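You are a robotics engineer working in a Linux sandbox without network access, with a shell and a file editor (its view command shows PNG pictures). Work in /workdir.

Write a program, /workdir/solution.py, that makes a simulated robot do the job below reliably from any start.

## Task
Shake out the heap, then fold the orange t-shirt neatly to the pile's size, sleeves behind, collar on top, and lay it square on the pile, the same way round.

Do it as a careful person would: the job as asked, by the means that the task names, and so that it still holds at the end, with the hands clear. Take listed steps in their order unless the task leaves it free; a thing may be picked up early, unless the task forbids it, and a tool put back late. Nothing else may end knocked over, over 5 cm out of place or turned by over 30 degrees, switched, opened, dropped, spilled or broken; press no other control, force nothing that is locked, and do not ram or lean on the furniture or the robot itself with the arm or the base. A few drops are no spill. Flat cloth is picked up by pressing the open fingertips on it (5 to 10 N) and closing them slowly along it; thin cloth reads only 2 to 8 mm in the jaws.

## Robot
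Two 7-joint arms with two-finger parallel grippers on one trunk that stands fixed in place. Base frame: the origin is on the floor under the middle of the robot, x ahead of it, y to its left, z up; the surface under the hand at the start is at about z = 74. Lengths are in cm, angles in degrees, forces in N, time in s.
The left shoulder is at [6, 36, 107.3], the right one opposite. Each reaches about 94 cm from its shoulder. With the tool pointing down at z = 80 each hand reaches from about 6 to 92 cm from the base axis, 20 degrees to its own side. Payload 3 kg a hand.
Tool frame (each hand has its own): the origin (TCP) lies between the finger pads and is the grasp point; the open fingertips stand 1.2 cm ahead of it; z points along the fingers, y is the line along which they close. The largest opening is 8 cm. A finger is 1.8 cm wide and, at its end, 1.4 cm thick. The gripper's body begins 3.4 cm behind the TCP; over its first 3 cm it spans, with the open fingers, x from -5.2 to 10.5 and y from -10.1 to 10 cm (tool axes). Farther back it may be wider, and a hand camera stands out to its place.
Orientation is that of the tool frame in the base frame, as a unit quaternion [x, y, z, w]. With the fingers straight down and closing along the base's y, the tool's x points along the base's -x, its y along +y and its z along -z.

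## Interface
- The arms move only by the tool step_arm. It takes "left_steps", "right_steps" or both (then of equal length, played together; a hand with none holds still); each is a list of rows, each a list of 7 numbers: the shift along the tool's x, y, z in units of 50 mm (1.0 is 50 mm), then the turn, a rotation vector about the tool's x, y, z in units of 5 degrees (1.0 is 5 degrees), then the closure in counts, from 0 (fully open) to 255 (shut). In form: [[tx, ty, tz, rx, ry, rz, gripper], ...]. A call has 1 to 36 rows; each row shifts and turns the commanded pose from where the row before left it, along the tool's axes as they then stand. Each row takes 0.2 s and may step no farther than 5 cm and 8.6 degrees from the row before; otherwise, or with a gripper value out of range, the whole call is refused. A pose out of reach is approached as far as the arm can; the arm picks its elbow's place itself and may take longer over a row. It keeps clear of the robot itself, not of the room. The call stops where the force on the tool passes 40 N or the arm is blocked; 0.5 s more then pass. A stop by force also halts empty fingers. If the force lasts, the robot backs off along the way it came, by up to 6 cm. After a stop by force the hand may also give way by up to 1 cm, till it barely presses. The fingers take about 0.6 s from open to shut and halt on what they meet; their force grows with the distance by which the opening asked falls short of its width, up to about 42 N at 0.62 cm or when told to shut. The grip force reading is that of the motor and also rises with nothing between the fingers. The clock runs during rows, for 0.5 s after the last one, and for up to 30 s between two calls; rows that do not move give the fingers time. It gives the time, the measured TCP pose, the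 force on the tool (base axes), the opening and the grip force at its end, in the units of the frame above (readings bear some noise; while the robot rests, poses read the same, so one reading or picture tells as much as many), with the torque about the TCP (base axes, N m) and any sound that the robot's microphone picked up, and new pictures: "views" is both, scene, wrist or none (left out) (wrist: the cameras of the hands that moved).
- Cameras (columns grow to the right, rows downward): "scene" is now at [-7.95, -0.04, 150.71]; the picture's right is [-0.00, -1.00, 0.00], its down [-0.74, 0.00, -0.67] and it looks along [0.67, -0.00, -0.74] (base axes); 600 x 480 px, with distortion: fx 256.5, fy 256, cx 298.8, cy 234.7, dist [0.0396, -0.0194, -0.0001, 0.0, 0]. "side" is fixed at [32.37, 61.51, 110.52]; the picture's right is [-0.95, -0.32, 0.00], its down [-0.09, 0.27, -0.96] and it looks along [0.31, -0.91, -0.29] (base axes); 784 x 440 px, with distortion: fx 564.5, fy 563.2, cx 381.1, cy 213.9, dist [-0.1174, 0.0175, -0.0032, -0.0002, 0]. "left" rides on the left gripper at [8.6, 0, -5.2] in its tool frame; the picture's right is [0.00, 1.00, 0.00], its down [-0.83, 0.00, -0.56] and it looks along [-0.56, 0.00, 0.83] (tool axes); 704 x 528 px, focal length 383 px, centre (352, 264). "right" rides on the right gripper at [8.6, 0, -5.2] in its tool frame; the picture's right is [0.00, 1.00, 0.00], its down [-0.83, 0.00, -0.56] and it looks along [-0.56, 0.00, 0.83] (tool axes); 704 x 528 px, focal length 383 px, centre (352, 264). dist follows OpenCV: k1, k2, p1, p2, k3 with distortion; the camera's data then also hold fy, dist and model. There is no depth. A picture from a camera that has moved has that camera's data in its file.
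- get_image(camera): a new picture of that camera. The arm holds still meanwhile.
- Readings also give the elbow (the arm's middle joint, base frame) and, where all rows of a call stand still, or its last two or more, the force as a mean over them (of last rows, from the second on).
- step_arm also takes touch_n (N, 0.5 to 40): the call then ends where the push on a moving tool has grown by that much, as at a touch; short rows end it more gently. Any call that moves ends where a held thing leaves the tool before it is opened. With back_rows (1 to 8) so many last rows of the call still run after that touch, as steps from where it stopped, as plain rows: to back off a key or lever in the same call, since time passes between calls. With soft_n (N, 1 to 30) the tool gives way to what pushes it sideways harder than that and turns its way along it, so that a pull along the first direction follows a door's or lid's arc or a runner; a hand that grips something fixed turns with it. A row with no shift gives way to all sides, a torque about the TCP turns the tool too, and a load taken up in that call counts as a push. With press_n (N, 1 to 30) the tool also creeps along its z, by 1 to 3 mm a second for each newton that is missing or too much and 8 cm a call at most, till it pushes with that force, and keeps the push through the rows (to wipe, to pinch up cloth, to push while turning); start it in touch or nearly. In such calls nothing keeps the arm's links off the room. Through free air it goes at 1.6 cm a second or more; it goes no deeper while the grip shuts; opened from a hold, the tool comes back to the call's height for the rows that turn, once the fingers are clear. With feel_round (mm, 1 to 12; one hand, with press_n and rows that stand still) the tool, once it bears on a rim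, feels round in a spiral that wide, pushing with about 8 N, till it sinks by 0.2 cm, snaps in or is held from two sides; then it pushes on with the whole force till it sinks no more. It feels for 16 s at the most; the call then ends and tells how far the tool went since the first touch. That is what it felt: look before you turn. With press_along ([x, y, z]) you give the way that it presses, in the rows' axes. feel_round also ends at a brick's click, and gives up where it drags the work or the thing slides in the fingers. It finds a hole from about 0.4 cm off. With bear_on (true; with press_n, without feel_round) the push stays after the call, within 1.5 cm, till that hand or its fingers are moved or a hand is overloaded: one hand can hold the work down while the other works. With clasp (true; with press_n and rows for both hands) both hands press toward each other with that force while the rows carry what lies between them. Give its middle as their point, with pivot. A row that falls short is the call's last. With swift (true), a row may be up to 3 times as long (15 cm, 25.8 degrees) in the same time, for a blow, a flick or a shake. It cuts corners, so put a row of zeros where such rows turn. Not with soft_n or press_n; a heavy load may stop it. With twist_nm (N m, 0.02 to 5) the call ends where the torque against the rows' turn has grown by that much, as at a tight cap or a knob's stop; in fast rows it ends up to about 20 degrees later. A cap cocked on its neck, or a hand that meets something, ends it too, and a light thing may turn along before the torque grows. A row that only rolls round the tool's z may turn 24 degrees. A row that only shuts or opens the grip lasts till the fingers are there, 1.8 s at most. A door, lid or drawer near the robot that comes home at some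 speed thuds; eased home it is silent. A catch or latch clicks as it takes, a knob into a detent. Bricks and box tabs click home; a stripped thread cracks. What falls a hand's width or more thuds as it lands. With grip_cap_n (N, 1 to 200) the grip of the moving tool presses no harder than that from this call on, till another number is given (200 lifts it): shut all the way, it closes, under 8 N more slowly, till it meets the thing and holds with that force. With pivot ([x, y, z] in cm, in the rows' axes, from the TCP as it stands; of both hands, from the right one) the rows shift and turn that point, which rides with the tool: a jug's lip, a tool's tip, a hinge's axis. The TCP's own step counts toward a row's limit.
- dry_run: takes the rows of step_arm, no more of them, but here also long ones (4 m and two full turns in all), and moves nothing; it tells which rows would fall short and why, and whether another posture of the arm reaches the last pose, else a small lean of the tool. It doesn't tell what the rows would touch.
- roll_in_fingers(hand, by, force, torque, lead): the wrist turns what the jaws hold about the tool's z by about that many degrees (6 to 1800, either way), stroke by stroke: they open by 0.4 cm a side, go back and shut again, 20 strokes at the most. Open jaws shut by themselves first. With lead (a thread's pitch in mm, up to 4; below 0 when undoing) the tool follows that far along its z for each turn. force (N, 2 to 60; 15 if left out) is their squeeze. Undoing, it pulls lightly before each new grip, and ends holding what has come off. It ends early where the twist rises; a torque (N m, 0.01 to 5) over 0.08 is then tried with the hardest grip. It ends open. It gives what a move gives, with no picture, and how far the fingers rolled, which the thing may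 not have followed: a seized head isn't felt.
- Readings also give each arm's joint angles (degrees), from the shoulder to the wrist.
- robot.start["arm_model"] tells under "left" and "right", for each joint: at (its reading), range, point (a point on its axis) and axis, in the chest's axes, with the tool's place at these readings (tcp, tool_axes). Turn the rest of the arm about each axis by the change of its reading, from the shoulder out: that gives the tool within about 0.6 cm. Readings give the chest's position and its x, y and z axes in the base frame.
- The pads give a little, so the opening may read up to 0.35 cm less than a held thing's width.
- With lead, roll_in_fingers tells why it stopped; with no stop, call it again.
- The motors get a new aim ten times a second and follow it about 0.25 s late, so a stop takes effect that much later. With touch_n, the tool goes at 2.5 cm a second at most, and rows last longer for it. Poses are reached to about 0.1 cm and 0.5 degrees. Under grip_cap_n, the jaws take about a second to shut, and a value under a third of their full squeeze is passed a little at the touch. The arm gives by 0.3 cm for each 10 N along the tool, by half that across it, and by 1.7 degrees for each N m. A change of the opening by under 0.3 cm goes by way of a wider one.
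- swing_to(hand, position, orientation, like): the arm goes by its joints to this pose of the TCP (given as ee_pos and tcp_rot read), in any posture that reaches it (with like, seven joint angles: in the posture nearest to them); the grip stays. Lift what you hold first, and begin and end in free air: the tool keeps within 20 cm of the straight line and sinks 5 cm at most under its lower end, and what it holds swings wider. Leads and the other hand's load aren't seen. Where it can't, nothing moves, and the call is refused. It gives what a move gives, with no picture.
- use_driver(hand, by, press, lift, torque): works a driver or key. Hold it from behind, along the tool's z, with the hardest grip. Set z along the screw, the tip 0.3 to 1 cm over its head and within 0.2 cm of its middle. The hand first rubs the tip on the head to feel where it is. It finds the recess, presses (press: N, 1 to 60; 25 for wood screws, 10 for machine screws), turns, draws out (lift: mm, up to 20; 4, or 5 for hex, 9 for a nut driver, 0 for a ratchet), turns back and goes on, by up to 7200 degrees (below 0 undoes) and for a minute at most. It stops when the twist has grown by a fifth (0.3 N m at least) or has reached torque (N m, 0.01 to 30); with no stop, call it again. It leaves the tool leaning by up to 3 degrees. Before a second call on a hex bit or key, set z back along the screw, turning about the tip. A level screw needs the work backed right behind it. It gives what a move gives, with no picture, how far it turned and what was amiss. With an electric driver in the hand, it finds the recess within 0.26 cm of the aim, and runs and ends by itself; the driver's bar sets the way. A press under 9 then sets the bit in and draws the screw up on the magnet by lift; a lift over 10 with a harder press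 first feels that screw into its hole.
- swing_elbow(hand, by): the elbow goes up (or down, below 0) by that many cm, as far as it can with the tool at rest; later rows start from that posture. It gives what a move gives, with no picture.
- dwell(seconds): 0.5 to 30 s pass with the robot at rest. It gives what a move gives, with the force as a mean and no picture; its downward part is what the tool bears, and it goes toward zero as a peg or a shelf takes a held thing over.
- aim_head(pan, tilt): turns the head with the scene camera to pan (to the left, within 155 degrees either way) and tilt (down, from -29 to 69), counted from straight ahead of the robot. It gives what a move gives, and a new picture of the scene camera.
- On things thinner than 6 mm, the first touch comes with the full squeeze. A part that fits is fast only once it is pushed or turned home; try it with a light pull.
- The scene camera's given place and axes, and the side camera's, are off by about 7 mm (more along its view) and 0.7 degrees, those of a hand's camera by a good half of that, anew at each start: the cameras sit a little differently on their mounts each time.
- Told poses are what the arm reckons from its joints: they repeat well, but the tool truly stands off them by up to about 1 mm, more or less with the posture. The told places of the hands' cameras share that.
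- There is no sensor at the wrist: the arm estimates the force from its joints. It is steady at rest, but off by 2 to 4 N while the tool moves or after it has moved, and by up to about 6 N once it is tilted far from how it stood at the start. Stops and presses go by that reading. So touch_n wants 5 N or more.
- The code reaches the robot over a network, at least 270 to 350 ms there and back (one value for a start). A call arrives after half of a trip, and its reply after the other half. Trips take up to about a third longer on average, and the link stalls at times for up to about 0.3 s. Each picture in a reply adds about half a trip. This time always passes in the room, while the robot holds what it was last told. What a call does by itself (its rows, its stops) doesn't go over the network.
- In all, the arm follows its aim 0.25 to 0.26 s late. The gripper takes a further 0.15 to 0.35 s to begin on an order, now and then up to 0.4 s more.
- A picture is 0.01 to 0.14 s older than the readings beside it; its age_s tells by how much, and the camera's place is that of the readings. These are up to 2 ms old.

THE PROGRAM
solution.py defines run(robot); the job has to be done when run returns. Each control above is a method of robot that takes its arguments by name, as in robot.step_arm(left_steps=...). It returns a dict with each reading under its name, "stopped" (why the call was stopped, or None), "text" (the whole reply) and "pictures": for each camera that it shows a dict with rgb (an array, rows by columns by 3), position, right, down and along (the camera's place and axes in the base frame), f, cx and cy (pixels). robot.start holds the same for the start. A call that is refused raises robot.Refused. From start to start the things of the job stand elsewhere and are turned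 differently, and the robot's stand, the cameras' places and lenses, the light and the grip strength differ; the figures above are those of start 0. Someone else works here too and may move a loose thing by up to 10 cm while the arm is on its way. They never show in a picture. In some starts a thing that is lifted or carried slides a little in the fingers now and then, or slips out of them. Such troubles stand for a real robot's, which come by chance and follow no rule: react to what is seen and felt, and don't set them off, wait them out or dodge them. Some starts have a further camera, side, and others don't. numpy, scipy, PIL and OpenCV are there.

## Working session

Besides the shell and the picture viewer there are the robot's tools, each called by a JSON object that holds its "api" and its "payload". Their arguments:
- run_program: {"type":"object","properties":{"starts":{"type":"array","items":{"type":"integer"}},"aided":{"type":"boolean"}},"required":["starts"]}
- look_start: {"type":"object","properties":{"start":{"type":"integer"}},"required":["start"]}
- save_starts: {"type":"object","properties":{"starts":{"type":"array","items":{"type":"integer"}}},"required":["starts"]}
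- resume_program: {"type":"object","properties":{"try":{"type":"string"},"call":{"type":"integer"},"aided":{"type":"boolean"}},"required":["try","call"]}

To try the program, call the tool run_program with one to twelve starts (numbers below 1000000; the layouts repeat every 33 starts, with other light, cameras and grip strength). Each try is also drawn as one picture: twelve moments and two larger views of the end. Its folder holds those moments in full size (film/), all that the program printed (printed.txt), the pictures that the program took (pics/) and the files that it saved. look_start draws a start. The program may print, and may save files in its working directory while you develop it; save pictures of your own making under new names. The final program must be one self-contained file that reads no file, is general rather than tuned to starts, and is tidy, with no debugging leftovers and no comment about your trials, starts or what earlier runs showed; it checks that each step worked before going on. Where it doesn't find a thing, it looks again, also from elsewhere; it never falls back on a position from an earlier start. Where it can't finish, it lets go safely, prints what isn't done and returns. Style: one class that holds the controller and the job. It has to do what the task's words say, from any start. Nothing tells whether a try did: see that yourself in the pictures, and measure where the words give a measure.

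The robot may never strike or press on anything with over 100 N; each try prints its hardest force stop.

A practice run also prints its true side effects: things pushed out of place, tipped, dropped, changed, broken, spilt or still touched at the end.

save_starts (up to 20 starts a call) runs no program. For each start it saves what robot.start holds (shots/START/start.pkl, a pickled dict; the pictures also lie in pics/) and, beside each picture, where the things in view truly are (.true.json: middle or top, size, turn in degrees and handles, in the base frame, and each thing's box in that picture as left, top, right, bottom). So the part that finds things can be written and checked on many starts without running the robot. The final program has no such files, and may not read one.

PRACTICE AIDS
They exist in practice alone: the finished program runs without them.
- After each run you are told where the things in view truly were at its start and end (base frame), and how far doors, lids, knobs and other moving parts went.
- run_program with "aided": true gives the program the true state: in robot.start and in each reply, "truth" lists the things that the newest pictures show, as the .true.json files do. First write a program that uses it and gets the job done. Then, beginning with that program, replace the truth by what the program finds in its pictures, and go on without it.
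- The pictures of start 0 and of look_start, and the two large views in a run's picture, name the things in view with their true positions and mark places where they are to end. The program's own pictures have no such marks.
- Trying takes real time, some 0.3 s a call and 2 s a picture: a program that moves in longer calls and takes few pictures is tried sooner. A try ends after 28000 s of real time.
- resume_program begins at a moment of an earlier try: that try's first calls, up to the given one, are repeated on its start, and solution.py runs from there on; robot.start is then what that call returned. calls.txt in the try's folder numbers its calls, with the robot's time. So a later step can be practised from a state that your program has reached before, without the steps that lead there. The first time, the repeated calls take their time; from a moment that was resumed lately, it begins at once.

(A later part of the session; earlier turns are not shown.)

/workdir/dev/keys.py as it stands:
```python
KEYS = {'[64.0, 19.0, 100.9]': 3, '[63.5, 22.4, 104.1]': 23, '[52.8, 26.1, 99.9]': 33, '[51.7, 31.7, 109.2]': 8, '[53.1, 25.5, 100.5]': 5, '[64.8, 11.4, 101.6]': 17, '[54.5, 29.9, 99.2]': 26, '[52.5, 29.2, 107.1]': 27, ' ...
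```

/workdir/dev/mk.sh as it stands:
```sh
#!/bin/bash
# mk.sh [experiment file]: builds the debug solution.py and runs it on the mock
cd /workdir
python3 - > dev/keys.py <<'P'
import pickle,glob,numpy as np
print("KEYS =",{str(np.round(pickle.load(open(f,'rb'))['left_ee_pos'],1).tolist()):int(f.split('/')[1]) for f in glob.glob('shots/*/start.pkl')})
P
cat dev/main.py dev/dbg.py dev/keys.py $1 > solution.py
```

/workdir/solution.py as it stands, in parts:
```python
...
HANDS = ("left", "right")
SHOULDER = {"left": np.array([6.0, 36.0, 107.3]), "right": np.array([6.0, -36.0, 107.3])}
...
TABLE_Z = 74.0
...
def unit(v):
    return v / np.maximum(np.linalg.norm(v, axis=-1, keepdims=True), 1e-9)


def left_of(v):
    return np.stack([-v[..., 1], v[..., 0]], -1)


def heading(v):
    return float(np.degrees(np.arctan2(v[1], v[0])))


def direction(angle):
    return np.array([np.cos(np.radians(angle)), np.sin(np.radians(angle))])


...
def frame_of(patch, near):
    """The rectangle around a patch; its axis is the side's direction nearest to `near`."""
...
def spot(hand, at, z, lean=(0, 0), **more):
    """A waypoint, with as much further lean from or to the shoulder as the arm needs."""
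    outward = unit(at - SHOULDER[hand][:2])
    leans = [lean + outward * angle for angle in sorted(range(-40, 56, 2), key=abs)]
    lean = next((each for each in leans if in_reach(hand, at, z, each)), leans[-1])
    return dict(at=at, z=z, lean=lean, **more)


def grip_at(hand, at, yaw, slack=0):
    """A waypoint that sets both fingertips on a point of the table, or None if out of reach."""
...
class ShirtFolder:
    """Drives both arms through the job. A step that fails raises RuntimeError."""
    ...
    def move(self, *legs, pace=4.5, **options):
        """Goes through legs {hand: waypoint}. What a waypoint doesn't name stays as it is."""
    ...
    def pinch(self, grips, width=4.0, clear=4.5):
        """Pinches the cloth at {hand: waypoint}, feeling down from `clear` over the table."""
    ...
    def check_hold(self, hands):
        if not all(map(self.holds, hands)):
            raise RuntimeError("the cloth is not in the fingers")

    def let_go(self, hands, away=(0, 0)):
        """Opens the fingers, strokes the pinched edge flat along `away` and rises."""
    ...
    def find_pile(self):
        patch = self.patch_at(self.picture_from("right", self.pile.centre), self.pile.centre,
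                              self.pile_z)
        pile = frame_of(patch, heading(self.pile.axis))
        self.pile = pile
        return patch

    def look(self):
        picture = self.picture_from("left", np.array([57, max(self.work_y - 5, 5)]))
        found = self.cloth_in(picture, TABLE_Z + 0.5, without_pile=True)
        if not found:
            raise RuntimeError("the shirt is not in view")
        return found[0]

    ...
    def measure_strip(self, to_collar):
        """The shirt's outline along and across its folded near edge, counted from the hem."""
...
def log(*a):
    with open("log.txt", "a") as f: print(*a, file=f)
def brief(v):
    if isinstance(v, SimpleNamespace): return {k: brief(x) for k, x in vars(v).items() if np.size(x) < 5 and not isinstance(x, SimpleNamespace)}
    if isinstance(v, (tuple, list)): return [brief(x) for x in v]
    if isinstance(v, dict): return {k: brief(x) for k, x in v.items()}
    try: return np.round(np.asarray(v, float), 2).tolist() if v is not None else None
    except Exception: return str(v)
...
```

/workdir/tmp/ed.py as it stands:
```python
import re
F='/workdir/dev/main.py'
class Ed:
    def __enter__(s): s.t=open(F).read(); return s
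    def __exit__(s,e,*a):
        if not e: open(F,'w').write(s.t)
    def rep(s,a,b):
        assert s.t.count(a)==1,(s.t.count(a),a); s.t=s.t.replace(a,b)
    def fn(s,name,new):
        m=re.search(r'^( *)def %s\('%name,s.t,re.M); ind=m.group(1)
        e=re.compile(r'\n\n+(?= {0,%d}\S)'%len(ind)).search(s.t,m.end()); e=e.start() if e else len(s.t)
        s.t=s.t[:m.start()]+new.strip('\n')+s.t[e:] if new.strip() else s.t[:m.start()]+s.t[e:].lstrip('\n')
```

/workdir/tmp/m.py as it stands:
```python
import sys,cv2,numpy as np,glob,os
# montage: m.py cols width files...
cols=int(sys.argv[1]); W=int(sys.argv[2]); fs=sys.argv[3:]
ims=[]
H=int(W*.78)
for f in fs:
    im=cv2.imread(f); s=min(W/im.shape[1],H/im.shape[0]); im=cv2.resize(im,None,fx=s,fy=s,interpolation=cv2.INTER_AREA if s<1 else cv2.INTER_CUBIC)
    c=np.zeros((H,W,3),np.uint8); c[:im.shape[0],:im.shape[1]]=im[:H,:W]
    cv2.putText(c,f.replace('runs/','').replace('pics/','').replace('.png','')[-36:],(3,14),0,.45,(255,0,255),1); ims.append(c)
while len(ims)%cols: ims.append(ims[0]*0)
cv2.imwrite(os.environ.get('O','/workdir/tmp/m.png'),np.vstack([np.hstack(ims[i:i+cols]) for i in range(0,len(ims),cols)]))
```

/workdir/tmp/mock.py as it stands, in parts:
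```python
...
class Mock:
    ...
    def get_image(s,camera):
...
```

View /workdir/tmp/m.png

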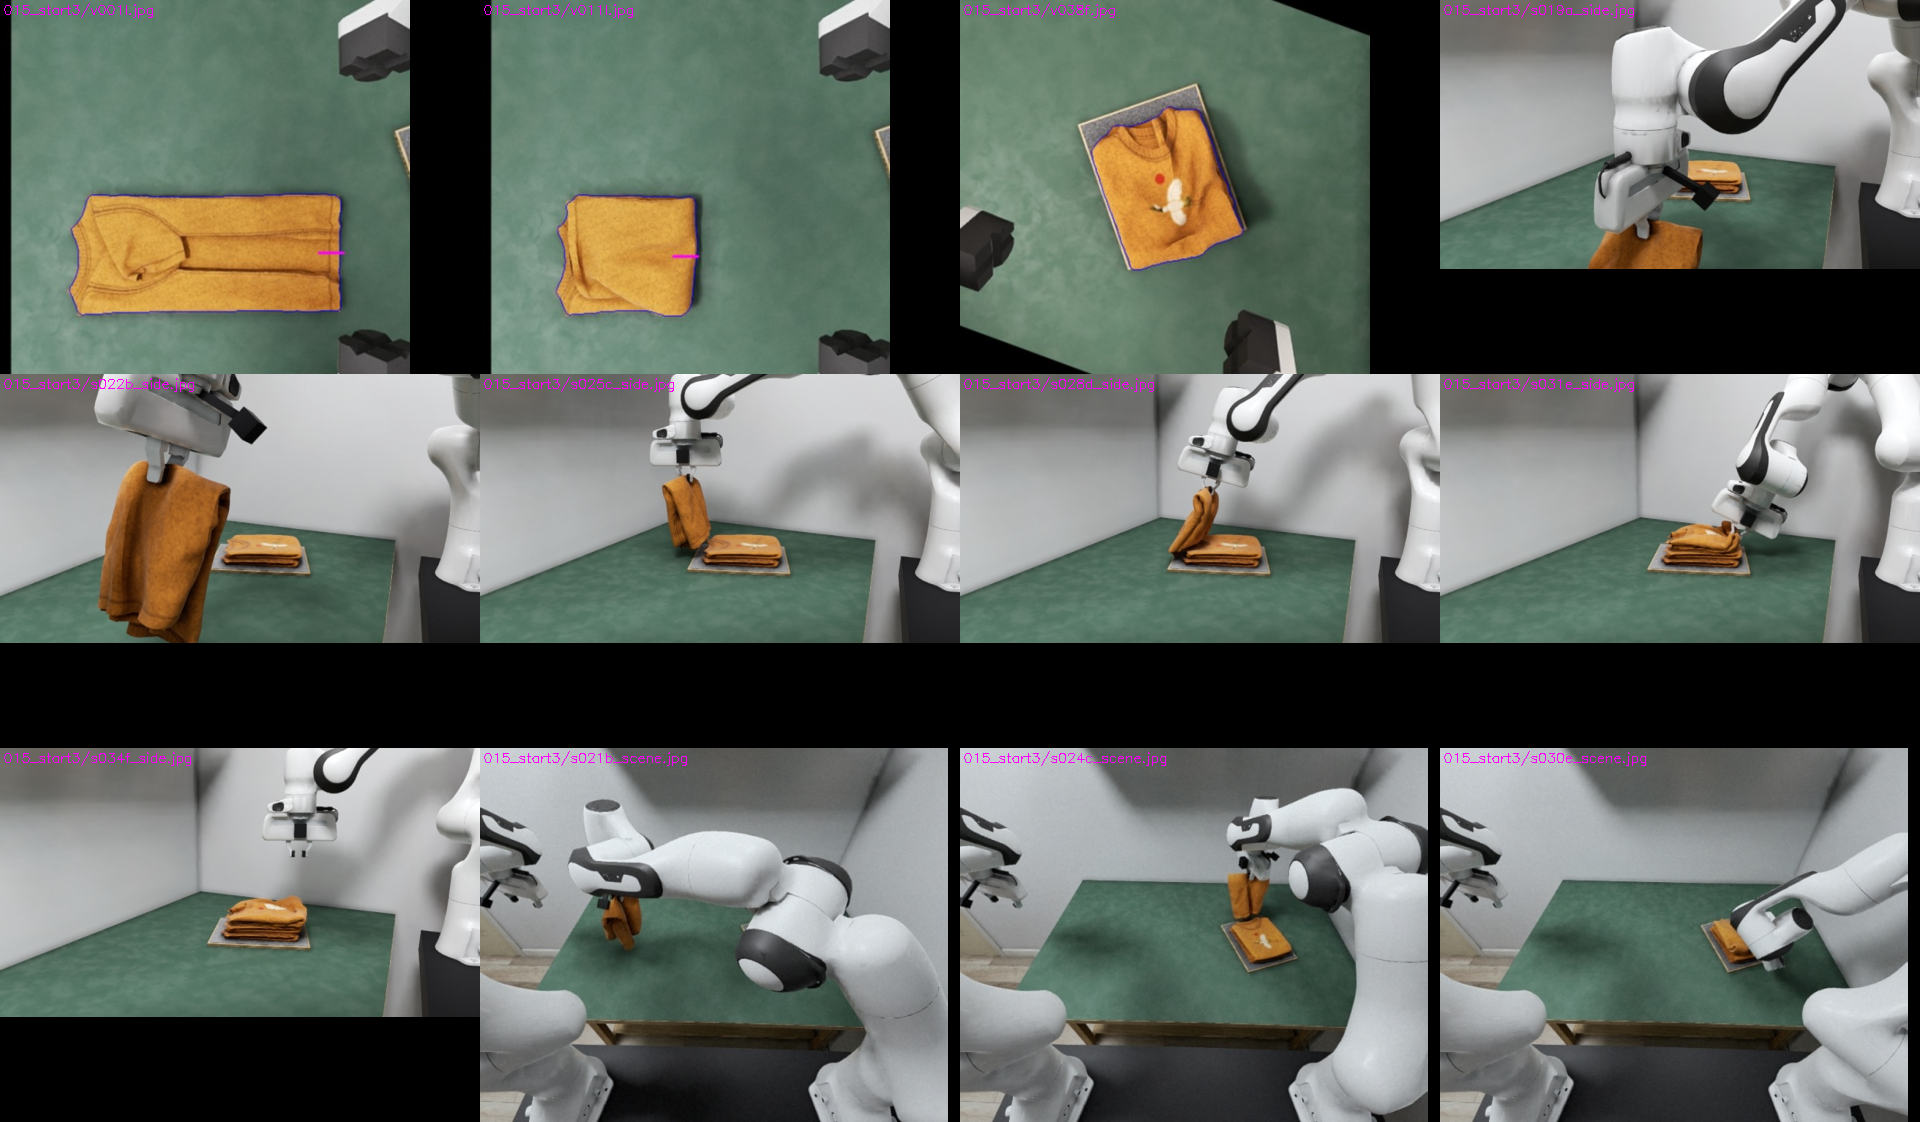

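```bash
cd /workdir; python3 - <<'P'
import cv2,glob,numpy as np
a=cv2.imread('runs/015_start3/film.png')[600:]
b=cv2.imread(sorted(glob.glob('runs/015_start3/pics/*right.png'))[-1])[130:430,200:520]
c=cv2.imread('runs/015_start3/s034f_side.jpg')[200:360,320:540]
r=np.hstack([cv2.resize(b,(580,544),interpolation=2),cv2.resize(c,(700,544),interpolation=2)])
cv2.imwrite('tmp/m.png',np.vstack([a,r]))
P
```

```text
(no output)
```

View /workdir/tmp/m.png

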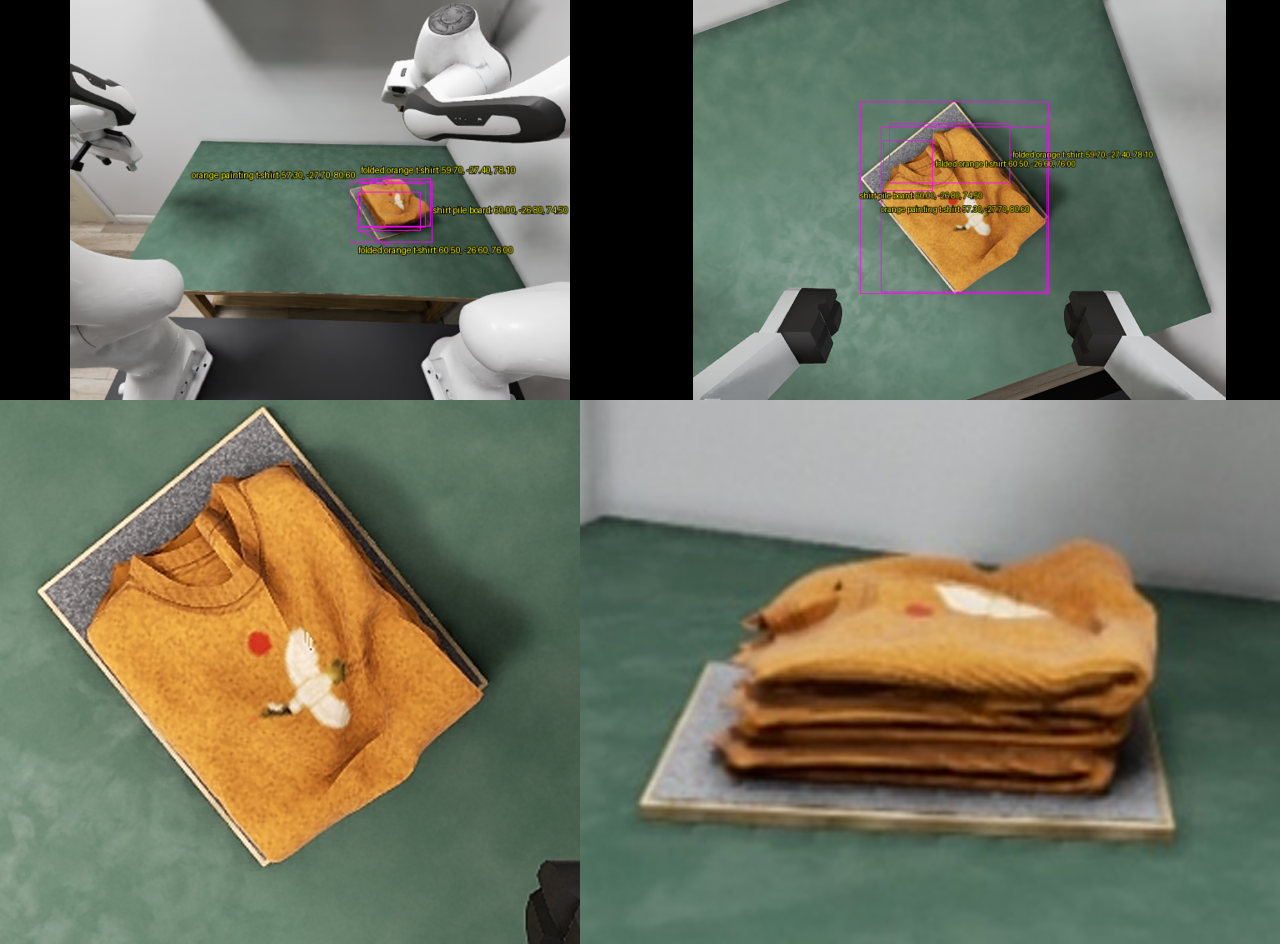

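```bash
cd /workdir; cat > tmp/e1.py <<'P'
from ed import Ed
with Ed() as e:
    e.fn('fold_in_half','''
    def fold_in_half(self, strip):
        """Lays the hem on the shoulders; the wrists lean apart, as the hands are close together."""
        way, away = strip.axes
        width = strip.across[np.abs(strip.along - 3) < 1].max()
        grips = {"left": dict(at=strip.origin + (1.4, width - 2.5) @ strip.axes, yaw=heading(away) - 180),
                 "right": dict(at=strip.origin + (1.4, 2.5) @ strip.axes, yaw=heading(away))}
        apart = {"left": -7 * away, "right": 15 * away}
        self.pinch({hand: dict(grips[hand], lean=apart[hand] - 6 * way) for hand in HANDS})
        pull = np.clip(grips["right"]["at"][1] + strip.length - 38, 0, 15)
        end = strip.length - 9.5 - pull
        self.move(*[{hand: spot(hand, grips[hand]["at"] + along * way, TABLE_Z + z, apart[hand] - trail * way)
                     for hand in HANDS}
                    for along, z, trail in ((0, 8, 6), (-pull, 14, 0), (end - 18, 16, 0), (end - 5, 10, 6), (end, 4, 10))],
                  pace=2.5)
        self.check_hold(HANDS)
        self.let_go(HANDS, way)
''')
    e.rep('''                  {hand: spot(hand, np.array([np.clip(pose[0], 48, 66), pose[1]]), max(pose[2], TABLE_Z + 24))
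                   for hand, pose in poses.items()})''','''                  {hand: spot(hand, np.array([np.clip(pose[0], 46, 66), pose[1] + 10 * np.sign(SHOULDER[hand][1]) * (len(poses) - 1)]), max(pose[2], TABLE_Z + 24))
                   for hand, pose in poses.items()})''')
P
cd tmp; python3 e1.py; cd ..
cat > dev/x3.py <<'P'
def snap(self, name, cams=("scene", "side")):
    for c in cams:
        try: cv2.imwrite(f"s{self.robot.n:03d}{name}_{c}.jpg", np.asarray(self.robot.get_image(camera=c)["pictures"][c]["rgb"], np.uint8)[..., ::-1])
        except Exception as e: log("nosnap", e)
def setup(s):
    s.camera_error = {'left': np.array([-0.64, 0.08]), 'right': np.array([0.38, 0.19])}; s.table = np.array([[25.43, -62.49], [105.24, 64.14]])
    s.pile = SimpleNamespace(centre=np.array([59.72, -27.38]), axis=direction(20), length=21.8, width=18.16); s.pile_z = 79.14; s.near_x = 40; s.work_y = 18.4
    s.opening = {h: round(s.readings[h + "_finger_gap"] - .2) for h in HANDS}
    return s
P
cat > dev/x4.py <<'P'
def experiment(robot, no):
    s = setup(ShirtFolder(robot))
    s.fold_in_half(s.measure_strip(np.array([0, 1.0])))
    log(brief(frame_of(s.look(), 90))); snap(s, "a", ["side"])
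P
dev/mk.sh "dev/x3.py dev/x4.py"; python3 -c "import runpy; runpy.run_path('solution.py')"
```

```text
(no output)
```

{"api": "resume_program", "payload": {"try": "013_start3", "call": 134, "aided": true}}

```text
start 3: the program ran to its end; ended at 466 s after 8 calls; force stops 0; side effects: none; picture: runs/016_start3/film.png
truly, at the start (base frame, cm): orange painting t-shirt middle [64.0, -0.1, 76.2], its own corners (two of the hem, then the upper outer ends) [[59.4, -3.1, 74.3], [64.3, 0.6, 74.2], [68.1, -5.7, 74.1], [58.0, 10.7, 74.2]], the middle of its top edge [68.1, 4.1, 74.2], 22% lying open; folded orange t-shirt middle [59.7, -27.4, 78.1], turned -69.0 degrees; folded orange t-shirt middle [60.5, -26.6, 76.0], turned -72.0 degrees; shirt pile board middle [60.0, -26.8, 74.5], turned -70.0 degrees
truly, at the end (base frame, cm): orange painting t-shirt middle [48.9, 19.5, 75.2], its own corners (two of the hem, then the upper outer ends) [[52.3, 29.6, 74.7], [44.3, 28.4, 75.7], [54.4, 23.0, 74.5], [45.4, 21.8, 75.8]], the middle of its top edge [47.3, 31.1, 74.2], 27% lying open
EXC RuntimeError('a hand did not get to its place')
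```

```bash
cd /workdir; cut -c1-220 runs/016_start3/log.txt | grep -v get_image; python3 tmp/m.py 4 480 runs/016_start3/v*.jpg runs/016_start3/film/11*
```

```text
start -1
      truth {'top_z': 76.7, 'own_corners': [[52.7, -2.7, 75.3], [45.1, -2.5, 75.1], [54.9, 30.6, 74.8], [45.9, 29.6, 76.7]], 'lies_open': 0.52, 'neck': [48.0, 38.7, 74.2]}
  < look {'area': 787.1, 'centre': [49.22, 17.85], 'print_area': 0.0}
  < measure_strip {'origin': [40.17, -3.41], 'axes': [[-0.01, 1.0], [1.0, 0.01]], 'length': 43.59, 'collar': 7.4}
  > pinch [{'left': {'at': [56.38, -1.87], 'yaw': -179.5, 'lean': [-6.95, -6.06]}, 'right': {'at': [42.66, -1.99], 'yaw': 0.5, 'lean': [15.05, -5.87]}}] {}
#2 [4s t=441.3] pinch | l [56.5, -1.8, 78.6] F[-1, -1, 0] g4.0/0 e[37, 38, 116] | r [42.7, -2.1, 78.5] F[1, 0, 0] g3.98/0 e[18, -19, 132] 
#3 [9s t=443.6] pinch | l [56.5, -1.9, 76.0] F[-2, 0, 1] g4.0/0 e[38, 38, 115] | r [42.7, -2.0, 76.1] F[0, 0, 3] g3.97/0 e[19, -17, 131] STOP row 5 (right hand): the force on the tool changed by as much as was a
#4 [39s t=451.1] close | l [56.5, -1.9, 75.8] F[0, 2, 6] g0.3/6 e[38, 38, 115] | r [42.8, -2.1, 75.9] F[-1, 2, 7] g0.27/11 e[19, -17, 131] 
#5 [45s t=452.7] close | l [56.5, -1.9, 75.8] F[0, 0, 4] g0.3/6 e[38, 38, 115] | r [42.8, -2.1, 75.9] F[-1, 2, 4] g0.27/12 e[19, -17, 131] 
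#6 [58s t=456.4] close | l [56.5, -1.9, 75.8] F[1, 0, 3] g0.24/33 e[38, 38, 115] | r [42.7, -2.0, 76.0] F[-1, 0, 1] g0.23/32 e[19, -17, 131] 
#7 [89s t=462.5] fold_in_half | l [55.9, 27.3, 79.2] F[0, 0, 2] g0.24/33 e[25, 63, 109] | r [42.6, 26.5, 80.1] F[1, 0, 1] g0.23/34 e[18, -9, 120] 
#8 [103s t=465.4] let_go | l [55.8, 31.8, 81.2] F[1, 0, 2] g2.04/0 e[22, 64, 110] | r [42.6, 31.0, 80.9] F[0, -1, 0] g2.03/0 e[18, -7, 117] 
Traceback (most recent call last):
  File "solution.py", line 752, in run
    log("start", start_no(robot)); experiment(Spy(robot), start_no(robot))
                                   ~~~~~~~~~~^^^^^^^^^^^^^^^^^^^^^^^^^^^^^
  File "solution.py", line 768, in experiment
    s.fold_in_half(s.measure_strip(np.array([0, 1.0])))
    ~~~~~~~~~~~~~~^^^^^^^^^^^^^^^^^^^^^^^^^^^^^^^^^^^^^
  File "solution.py", line 661, in fold_in_half
    self.let_go(HANDS, way)
    ~~~~~~~~~~~^^^^^^^^^^^^
  File "solution.py", line 364, in let_go
    self.move({hand: dict(opening=2.0) for hand in hands},
    ~~~~~~~~~^^^^^^^^^^^^^^^^^^^^^^^^^^^^^^^^^^^^^^^^^^^^^
  File "solution.py", line 307, in move
    raise RuntimeError("a hand did not get to its place")
RuntimeError: a hand did not get to its place
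```

View /workdir/tmp/m.png

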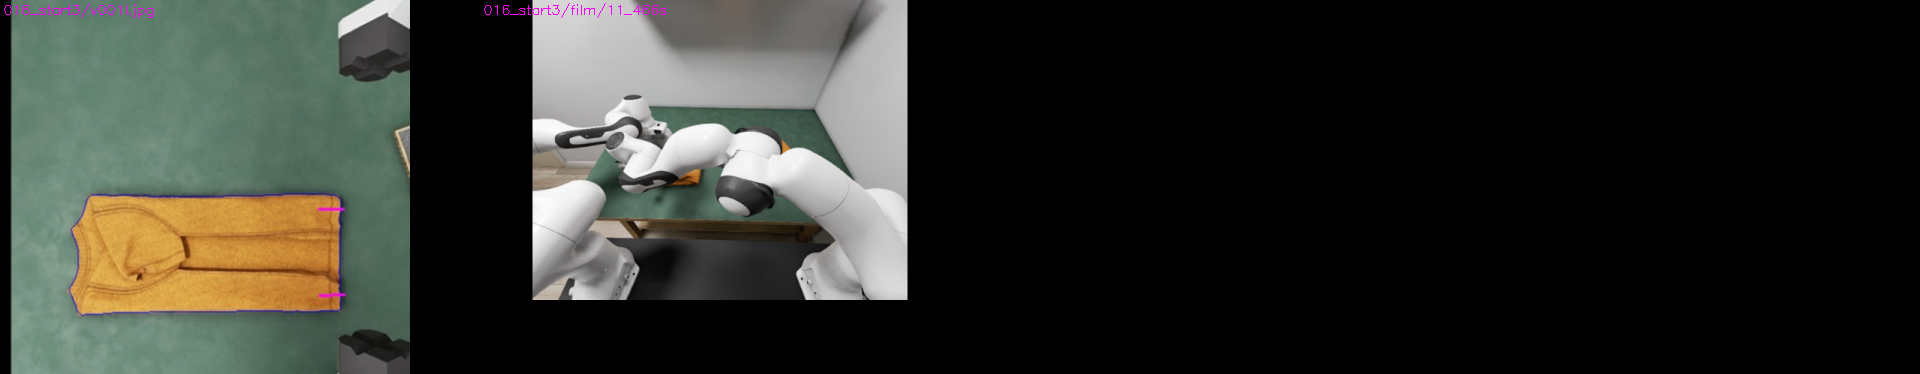

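```bash
cd /workdir; tail -3 runs/016_start3/calls.txt
cat > dev/x4.py <<'P'
def experiment(robot, no):
    s = setup(ShirtFolder(robot))
    s.move({"right": dict(by=(0, -12, 6), lean=(10, 10)), "left": dict(by=(0, 5, 8))}, {"right": dict(by=(3, -15, 10)), "left": dict(by=(0, 5, 10))})
    self = s
    packet = frame_of(self.look(), 90); log(brief(packet)); snap(s, "0", ["side"])
    pile = self.pile
    # corner grip: near corner of the fold end
    off = np.array([-packet.length / 2, packet.width / 2]); diag = np.linalg.norm(off); off = off * (1 - 2.6 / diag)
    v = off[0] * packet.axis + off[1] * left_of(packet.axis); grip = packet.centre + v; way0 = -unit(v)
    w = off[0] * pile.axis + off[1] * left_of(pile.axis) * -1; end = pile.centre + w; way = -unit(w)
    self.pinch({"right": grip_at("right", grip, heading(way0) - 90)}, width=6, clear=6)
    yaw = heading(way) + 90; L = 2 * diag - 2.6
    high = self.pile_z + L
    self.move({"right": spot("right", grip + 3 * way0, TABLE_Z + 14)}, {"right": spot("right", grip + 14 * way0, high + 4)}, pace=2.5); snap(self, "b")
    self.check_hold(["right"])
    self.move({"right": spot("right", end + (L + 3) * way, high + 4, yaw=yaw)}, {"right": dict(z=high - 2)}, pace=3); snap(self, "c")
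    self.move({"right": spot("right", end + (L - 10) * way, high - 8, 10 * way)}, pace=2); snap(self, "d", ["side"])
    self.move({"right": spot("right", end + 4 * way, self.pile_z + 5, 22 * way)},
              {"right": spot("right", end, self.pile_z + 2.6, 25 * way)}, pace=2); snap(self, "e", ["side"])
    self.check_hold(["right"])
    self.let_go(["right"], -way); snap(self, "f", ["side"])
    s.find_pile()
P
dev/mk.sh "dev/x3.py dev/x4.py"; python3 -c "import runpy; runpy.run_path('solution.py')"
```

```text
140 456.4 s step_arm
141 462.5 s step_arm
142 465.4 s step_arm
```

{"api": "resume_program", "payload": {"try": "016_start3", "call": 142, "aided": true}}

```text
start 3: the program ran to its end; ended at 533 s after 27 calls; force stops 0; side effects: none; picture: runs/017_start3/film.png
truly, at the start (base frame, cm): orange painting t-shirt middle [64.0, -0.1, 76.2], its own corners (two of the hem, then the upper outer ends) [[59.4, -3.1, 74.3], [64.3, 0.6, 74.2], [68.1, -5.7, 74.1], [58.0, 10.7, 74.2]], the middle of its top edge [68.1, 4.1, 74.2], 22% lying open; folded orange t-shirt middle [59.7, -27.4, 78.1], turned -69.0 degrees; folded orange t-shirt middle [60.5, -26.6, 76.0], turned -72.0 degrees; shirt pile board middle [60.0, -26.8, 74.5], turned -70.0 degrees
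truly, at the end (base frame, cm): orange painting t-shirt middle [57.0, -25.1, 79.9], its own corners (two of the hem, then the upper outer ends) [[65.5, -15.1, 78.3], [64.6, -27.9, 80.0], [55.3, -20.0, 80.3], [57.6, -11.5, 74.1]], the middle of its top edge [67.2, -20.1, 79.4], 31% lying open; folded orange t-shirt middle [59.7, -27.4, 78.1], turned -69.0 degrees; folded orange t-shirt middle [60.5, -26.6, 76.0], turned -72.0 degrees; shirt pile board middle [60.0, -26.8, 74.5], turned -70.0 degrees
```

```bash
cd /workdir; cut -c1-200 runs/017_start3/log.txt | grep -v -e get_image -e truth; python3 tmp/m.py 4 480 runs/017_start3/v*.jpg runs/017_start3/s*side.jpg runs/017_start3/s*scene.jpg
```

```text
start -1
#1 [110s t=468.6] experiment | l [56.0, 41.9, 99.1] F[1, 1, 1] g2.04/0 e[15, 66, 117] | r [45.6, 4.1, 96.9] F[1, 0, 2] g2.03/0 e[14, -28, 138] 
#2 [113s t=471.8] swing | r [50.0, -32.3, 102.0] F[0, 2, -1] g2.03/0 e[6, -36, 140] 
#3 [115s t=473.7] picture_from | l [56.0, 41.9, 99.1] F[0, 1, 1] g7.93/0 e[15, 66, 117] 
#4 [121s t=478.7] swing | l [57.0, 9.2, 118.0] F[0, 0, -1] g7.93/0 e[18, 25, 136] 
  < look {'area': 408.05, 'centre': [48.74, 20.42], 'print_area': 0.0}
{'centre': [48.69, 20.85], 'axis': [-0.04, 1.0], 'length': 23.12, 'width': 19.13, 'fill': 0.92}
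  > pinch [{'right': {'at': [41.13, 11.02], 'yaw': -37.58, 'lean': [-6.34, 4.88]}}] {'width': 6, 'clear': 6}
#7 [129s t=483.2] swing | l [50.0, 60.4, 101.9] F[2, -1, 0] g7.93/0 e[11, 39, 139] 
#8 [136s t=487.6] pinch | r [41.0, 10.9, 80.1] F[1, 0, 0] g6.03/0 e[24, -20, 130] 
#9 [147s t=490.5] pinch | r [41.0, 10.9, 76.2] F[0, 1, 2] g6.03/0 e[25, -19, 127] STOP row 6 (right hand): the force on the tool changed by as much as was a
#10 [179s t=497.5] close | r [41.1, 11.0, 76.1] F[2, 2, 7] g0.7/16 e[25, -19, 127] 
#11 [186s t=499.1] close | r [41.1, 11.0, 76.1] F[1, 2, 5] g0.69/16 e[25, -19, 127] 
#12 [200s t=502.3] close | r [41.1, 11.1, 76.3] F[-1, 2, 0] g0.61/33 e[25, -19, 127] 
#13 [224s t=506.4] experiment | r [49.8, 22.0, 109.9] F[0, 2, -2] g0.61/33 e[22, -18, 129] 
#16 [261s t=514.0] experiment | r [69.0, -11.7, 104.6] F[2, 2, -2] g0.52/33 e[27, -33, 133] 
#19 [281s t=517.5] experiment | r [62.3, -23.1, 98.6] F[0, 1, 0] g0.52/33 e[19, -36, 137] 
#21 [304s t=521.4] experiment | r [53.5, -37.9, 81.6] F[2, 2, 1] g0.52/33 e[22, -46, 134] 
#23 [325s t=526.5] let_go | r [53.5, -38.0, 97.9] F[0, 0, -2] g2.02/0 e[12, -27, 138] 
#25 [327s t=528.7] picture_from | r [53.5, -38.0, 98.0] F[0, 0, 0] g8.0/0 e[12, -27, 138] 
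#26 [329s t=532.3] swing | r [55.8, -26.0, 118.1] F[0, -1, -1] g8.0/0 e[1, -37, 140] 
  < find_pile {'area': 487.24, 'centre': [58.65, -25.47], 'print_area': 18.41}
  state {'camera_error': {'left': [-0.64, 0.08], 'right': [0.38, 0.19]}, 'table': [[25.43, -62.49], [105.24, 64.14]], 'pile': {'centre': [57.47, -23.47], 'axis': [0.92, 0.38], 'length': 23.89, 'width'
```

View /workdir/tmp/m.png

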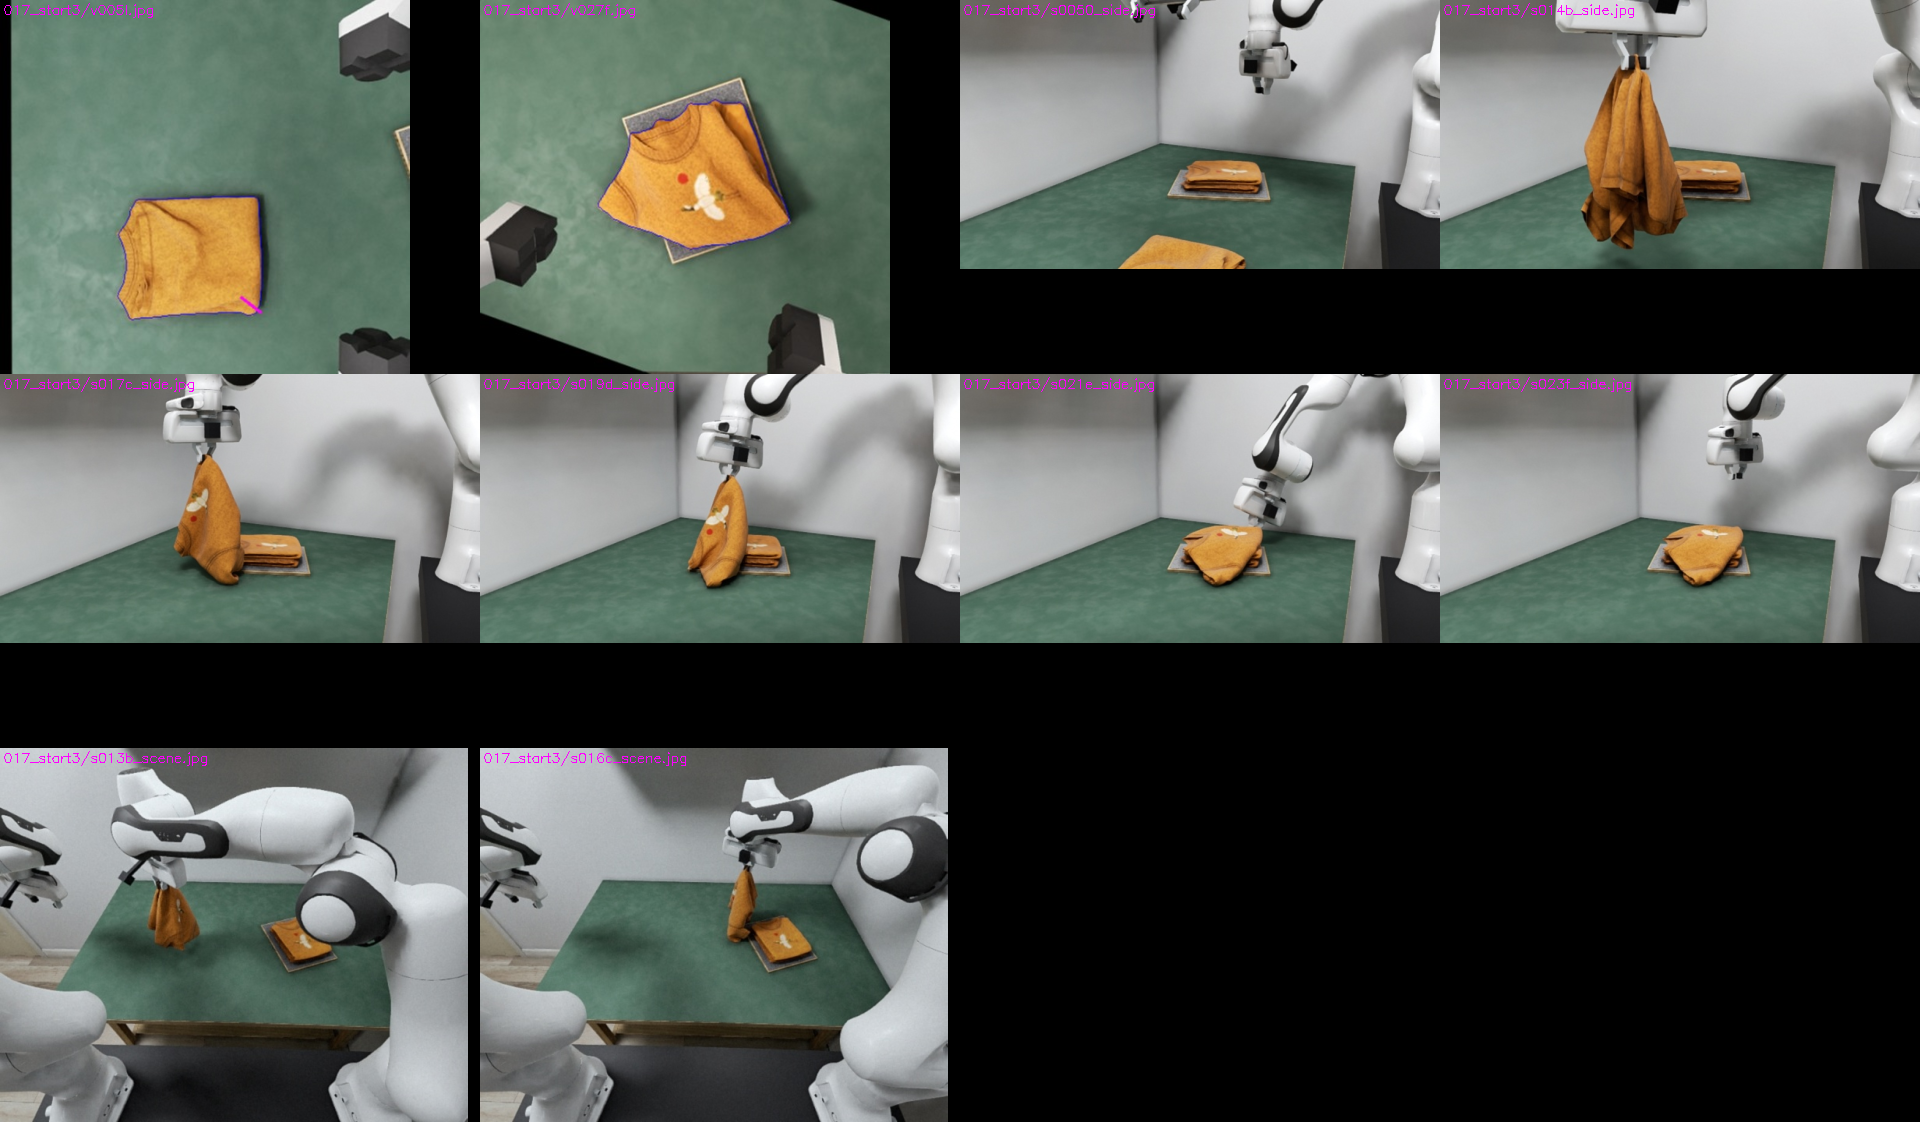

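```bash
cd /workdir
cat > dev/x4.py <<'P'
def experiment(robot, no):
    self = s = setup(ShirtFolder(robot)); s.opening["left"] = 8
    packet = frame_of(self.look(), 90); log(brief(packet))
    pile = self.pile; way = pile.axis
    grip = packet.centre - (packet.length / 2 - 1.0) * packet.axis
    self.pinch({"right": grip_at("right", grip, heading(packet.axis) - 90)}, width=6, clear=6)
    snap(self, "a", ["right"])
    yaw = heading(way) + 90; L = packet.length - 1.5
    end = pile.centre - (packet.length / 2 - 2.5) * way
    R = lambda *a, **k: {"right": spot("right", *a, **k)}
    self.move(R(grip + 2 * packet.axis, TABLE_Z + 12), R(grip + 8 * packet.axis, self.pile_z + L + 2, 20 * packet.axis), pace=2.5); snap(self, "b")
    self.check_hold(["right"])
    self.move(R(end + (L + 15) * way, self.pile_z + L + 2, yaw=yaw), R(end + (L + 15) * way, TABLE_Z + L), pace=3); snap(self, "c")
    self.move(R(end + (L + 4) * way, TABLE_Z + 13), pace=2); snap(self, "d")
    self.move(R(end + (L - 8) * way, self.pile_z + 5, 20 * way), pace=2); snap(self, "d", ["side"])
    self.move(R(end + 4 * way, self.pile_z + 4, 30 * way), R(end, self.pile_z + 2.4, 35 * way), pace=2); snap(self, "e", ["side"])
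    self.check_hold(["right"])
    self.let_go(["right"], -way); snap(self, "f", ["side"])
    s.find_pile()
P
cat > tmp/show.sh <<'P'
#!/bin/bash
cd /workdir; d=$(ls -d runs/0*_start* | tail -1); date; echo $d; grep -E "STOP|Error|close|^\{" $d/log.txt | cut -c1-170; grep truth $d/log.txt | tail -1
python3 - $d <<'Q'
import sys,cv2,glob,numpy as np
d=sys.argv[1]; ims=[]
for f in sorted(glob.glob(d+'/[sv]0*.jpg'),key=lambda f:f.split('/')[-1][1:]):
    im=cv2.imread(f); n=f.split('/')[-1]
    if 'side' in n and 'b_' not in n: im=im[130:370,280:560]
    elif 'scene' in n and 'b_' not in n: im=im[130:310,270:480]
    elif n.endswith('f.jpg'): im=im[90:330,90:370]
    elif n.endswith('l.jpg'): continue
    im=cv2.resize(im,(385,330),interpolation=2); cv2.putText(im,n,(2,12),0,.45,(255,0,255),1); ims.append(im)
while len(ims)%5: ims.append(ims[0]*0)
cv2.imwrite('tmp/m.png',np.vstack([np.hstack(ims[i:i+5]) for i in range(0,len(ims),5)]))
Q
P
chmod +x tmp/show.sh; dev/mk.sh "dev/x3.py dev/x4.py"; python3 -c "import runpy; runpy.run_path('solution.py')"
```

```text
(no output)
```

{"api": "resume_program", "payload": {"try": "017_start3", "call": 146, "aided": true}}

```text
start 3: the program ran to its end; ended at 517 s after 19 calls; force stops 0; side effects: class tee is still touched; picture: runs/018_start3/film.png
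truly, at the start (base frame, cm): orange painting t-shirt middle [64.0, -0.1, 76.2], its own corners (two of the hem, then the upper outer ends) [[59.4, -3.1, 74.3], [64.3, 0.6, 74.2], [68.1, -5.7, 74.1], [58.0, 10.7, 74.2]], the middle of its top edge [68.1, 4.1, 74.2], 22% lying open; folded orange t-shirt middle [59.7, -27.4, 78.1], turned -69.0 degrees; folded orange t-shirt middle [60.5, -26.6, 76.0], turned -72.0 degrees; shirt pile board middle [60.0, -26.8, 74.5], turned -70.0 degrees
truly, at the end (base frame, cm): orange painting t-shirt middle [74.1, -21.8, 78.0], its own corners (two of the hem, then the upper outer ends) [[78.4, -13.7, 74.3], [78.2, -24.7, 74.8], [81.6, -16.2, 75.8], [79.1, -19.0, 74.1]], the middle of its top edge [82.5, -19.1, 74.2], 23% lying open; folded orange t-shirt middle [58.8, -27.7, 78.1], turned -69.0 degrees; folded orange t-shirt middle [60.3, -26.6, 76.0], turned -72.0 degrees; shirt pile board middle [60.0, -26.8, 74.5], turned -70.0 degrees
EXC RuntimeError('stopped in row 1 (right hand): the arm was blocked (forearm on something outside); the commanded pose is now the measured one')
```

```bash
/workdir/tmp/show.sh
```

```text
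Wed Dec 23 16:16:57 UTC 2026
runs/018_start3
{'centre': [48.71, 20.84], 'axis': [-0.03, 1.0], 'length': 23.07, 'width': 19.21, 'fill': 0.92}
#4 [38s t=491.1] pinch | r [49.0, 10.3, 76.0] F[-1, -1, 3] g6.02/0 e[28, -19, 124] STOP row 6 (right hand): the force on the tool changed by as much as was a
#5 [57s t=494.8] close | r [48.9, 10.4, 75.7] F[-2, -1, 9] g0.41/32 e[28, -19, 124] 
#6 [66s t=496.4] close | r [48.9, 10.3, 75.7] F[0, 1, 4] g0.4/33 e[28, -19, 124] 
#19 [156s t=516.4] experiment | r [64.0, -25.7, 84.1] F[2, 2, 0] g0.37/33 e[27, -53, 125] STOP row 1 (right hand): the arm was blocked (forearm on something outside
    raise RuntimeError(stopped)
RuntimeError: stopped in row 1 (right hand): the arm was blocked (forearm on something outside); the commanded pose is now the measured one
      truth {'top_z': 85.0, 'own_corners': [[78.4, -13.7, 74.3], [78.2, -24.7, 74.8], [81.7, -16.3, 75.8], [79.1, -19.0, 74.1]], 'lies_open': 0.23, 'neck': [82.5, -19.1, 74.2]}
```

View /workdir/tmp/m.png

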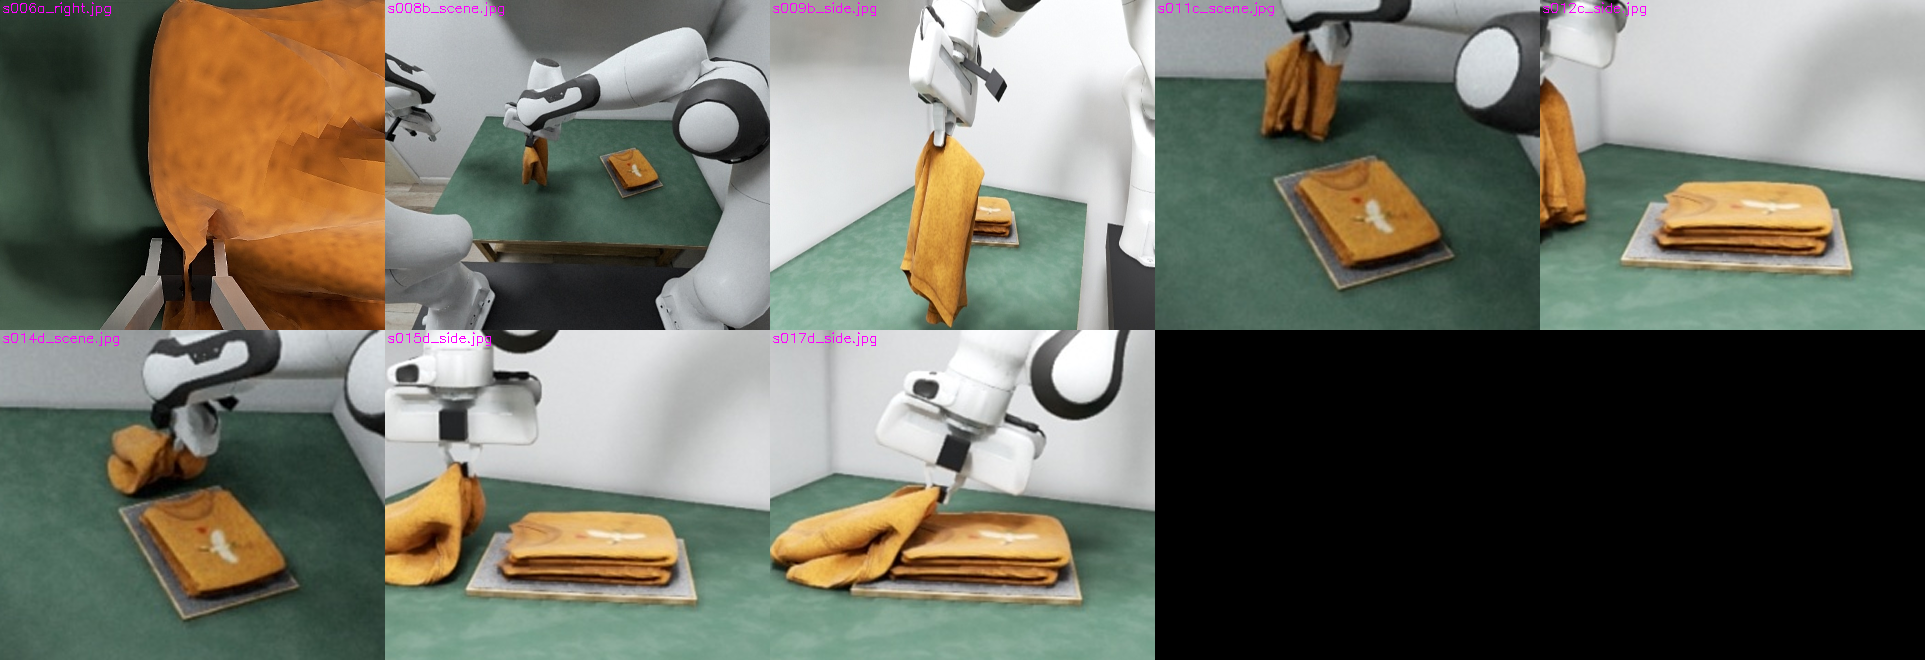

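```bash
cd /workdir; grep "experiment |" runs/018_start3/log.txt | cut -c1-120
cat > dev/x4.py <<'P'
def experiment(robot, no):
    self = s = setup(ShirtFolder(robot)); s.opening["left"] = 8
    packet = frame_of(self.look(), 90); log(brief(packet))
    pile = self.pile; way = pile.axis
    grip = packet.centre - (packet.length / 2 - 3.2) * packet.axis
    self.pinch({"right": dict(at=grip, yaw=heading(packet.axis) - 90, lean=(0, 0))}, width=8, clear=6)
    snap(self, "a", ["right"])
    yaw = heading(way) + 90; L = packet.length - 3.5
    end = pile.centre - (packet.length / 2 - 4) * way
    R = lambda *a, **k: {"right": spot("right", *a, **k)}
    self.move(R(grip - 4 * packet.axis, TABLE_Z + 12), pace=2.5); snap(self, "b", ["side"])
    self.move(R(grip - 4 * packet.axis, TABLE_Z + 17), pace=2.5); snap(self, "b", ["side"])
    self.move(R(grip - 2 * packet.axis, self.pile_z + L + 3), pace=2.5); snap(self, "b")
    self.check_hold(["right"])
    self.move(R(end + (L + 4) * way, self.pile_z + L + 3, yaw=yaw), R(end + (L + 5) * way, self.pile_z + L - 2), pace=3); snap(self, "c")
    self.move(R(end + (L - 6) * way, self.pile_z + L - 5), pace=2); snap(self, "d", ["side"])
    self.move(R(end + 4 * way, self.pile_z + 7, 15 * way), R(end, self.pile_z + 2.6, 25 * way), pace=2); snap(self, "e", ["side"])
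    self.check_hold(["right"])
    self.let_go(["right"], -way); snap(self, "f", ["side"])
    s.find_pile()
P
dev/mk.sh "dev/x3.py dev/x4.py"; python3 -c "import runpy; runpy.run_path('solution.py')"
```

```text
#8 [87s t=500.4] experiment | r [48.9, 18.4, 102.4] F[1, 1, -1] g0.38/33 e[21, -24, 134] 
#11 [112s t=506.7] experiment | r [85.6, -17.8, 95.3] F[1, 1, 0] g0.37/33 e[35, -33, 121] 
#14 [126s t=510.1] experiment | r [75.3, -21.8, 87.0] F[1, 0, -1] g0.37/33 e[33, -35, 125] 
#17 [142s t=513.4] experiment | r [64.0, -25.8, 84.2] F[1, 0, -2] g0.37/33 e[27, -38, 132] 
#19 [156s t=516.4] experiment | r [64.0, -25.7, 84.1] F[2, 2, 0] g0.37/33 e[27, -53, 125] STOP row 1 (right hand): the a
```

{"api": "resume_program", "payload": {"try": "017_start3", "call": 146, "aided": true}}

```text
start 3: the program ran to its end; ended at 534 s after 26 calls; force stops 0; side effects: none; picture: runs/019_start3/film.png
truly, at the start (base frame, cm): orange painting t-shirt middle [64.0, -0.1, 76.2], its own corners (two of the hem, then the upper outer ends) [[59.4, -3.1, 74.3], [64.3, 0.6, 74.2], [68.1, -5.7, 74.1], [58.0, 10.7, 74.2]], the middle of its top edge [68.1, 4.1, 74.2], 22% lying open; folded orange t-shirt middle [59.7, -27.4, 78.1], turned -69.0 degrees; folded orange t-shirt middle [60.5, -26.6, 76.0], turned -72.0 degrees; shirt pile board middle [60.0, -26.8, 74.5], turned -70.0 degrees
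truly, at the end (base frame, cm): orange painting t-shirt middle [57.1, -28.3, 80.8], its own corners (two of the hem, then the upper outer ends) [[64.7, -23.3, 80.0], [65.6, -30.7, 79.4], [59.3, -22.7, 81.9], [59.8, -31.2, 80.6]], the middle of its top edge [67.9, -23.7, 79.5], 25% lying open; folded orange t-shirt middle [59.7, -27.4, 78.1], turned -69.0 degrees; folded orange t-shirt middle [60.5, -26.6, 76.0], turned -72.0 degrees; shirt pile board middle [60.0, -26.8, 74.5], turned -70.0 degrees
```

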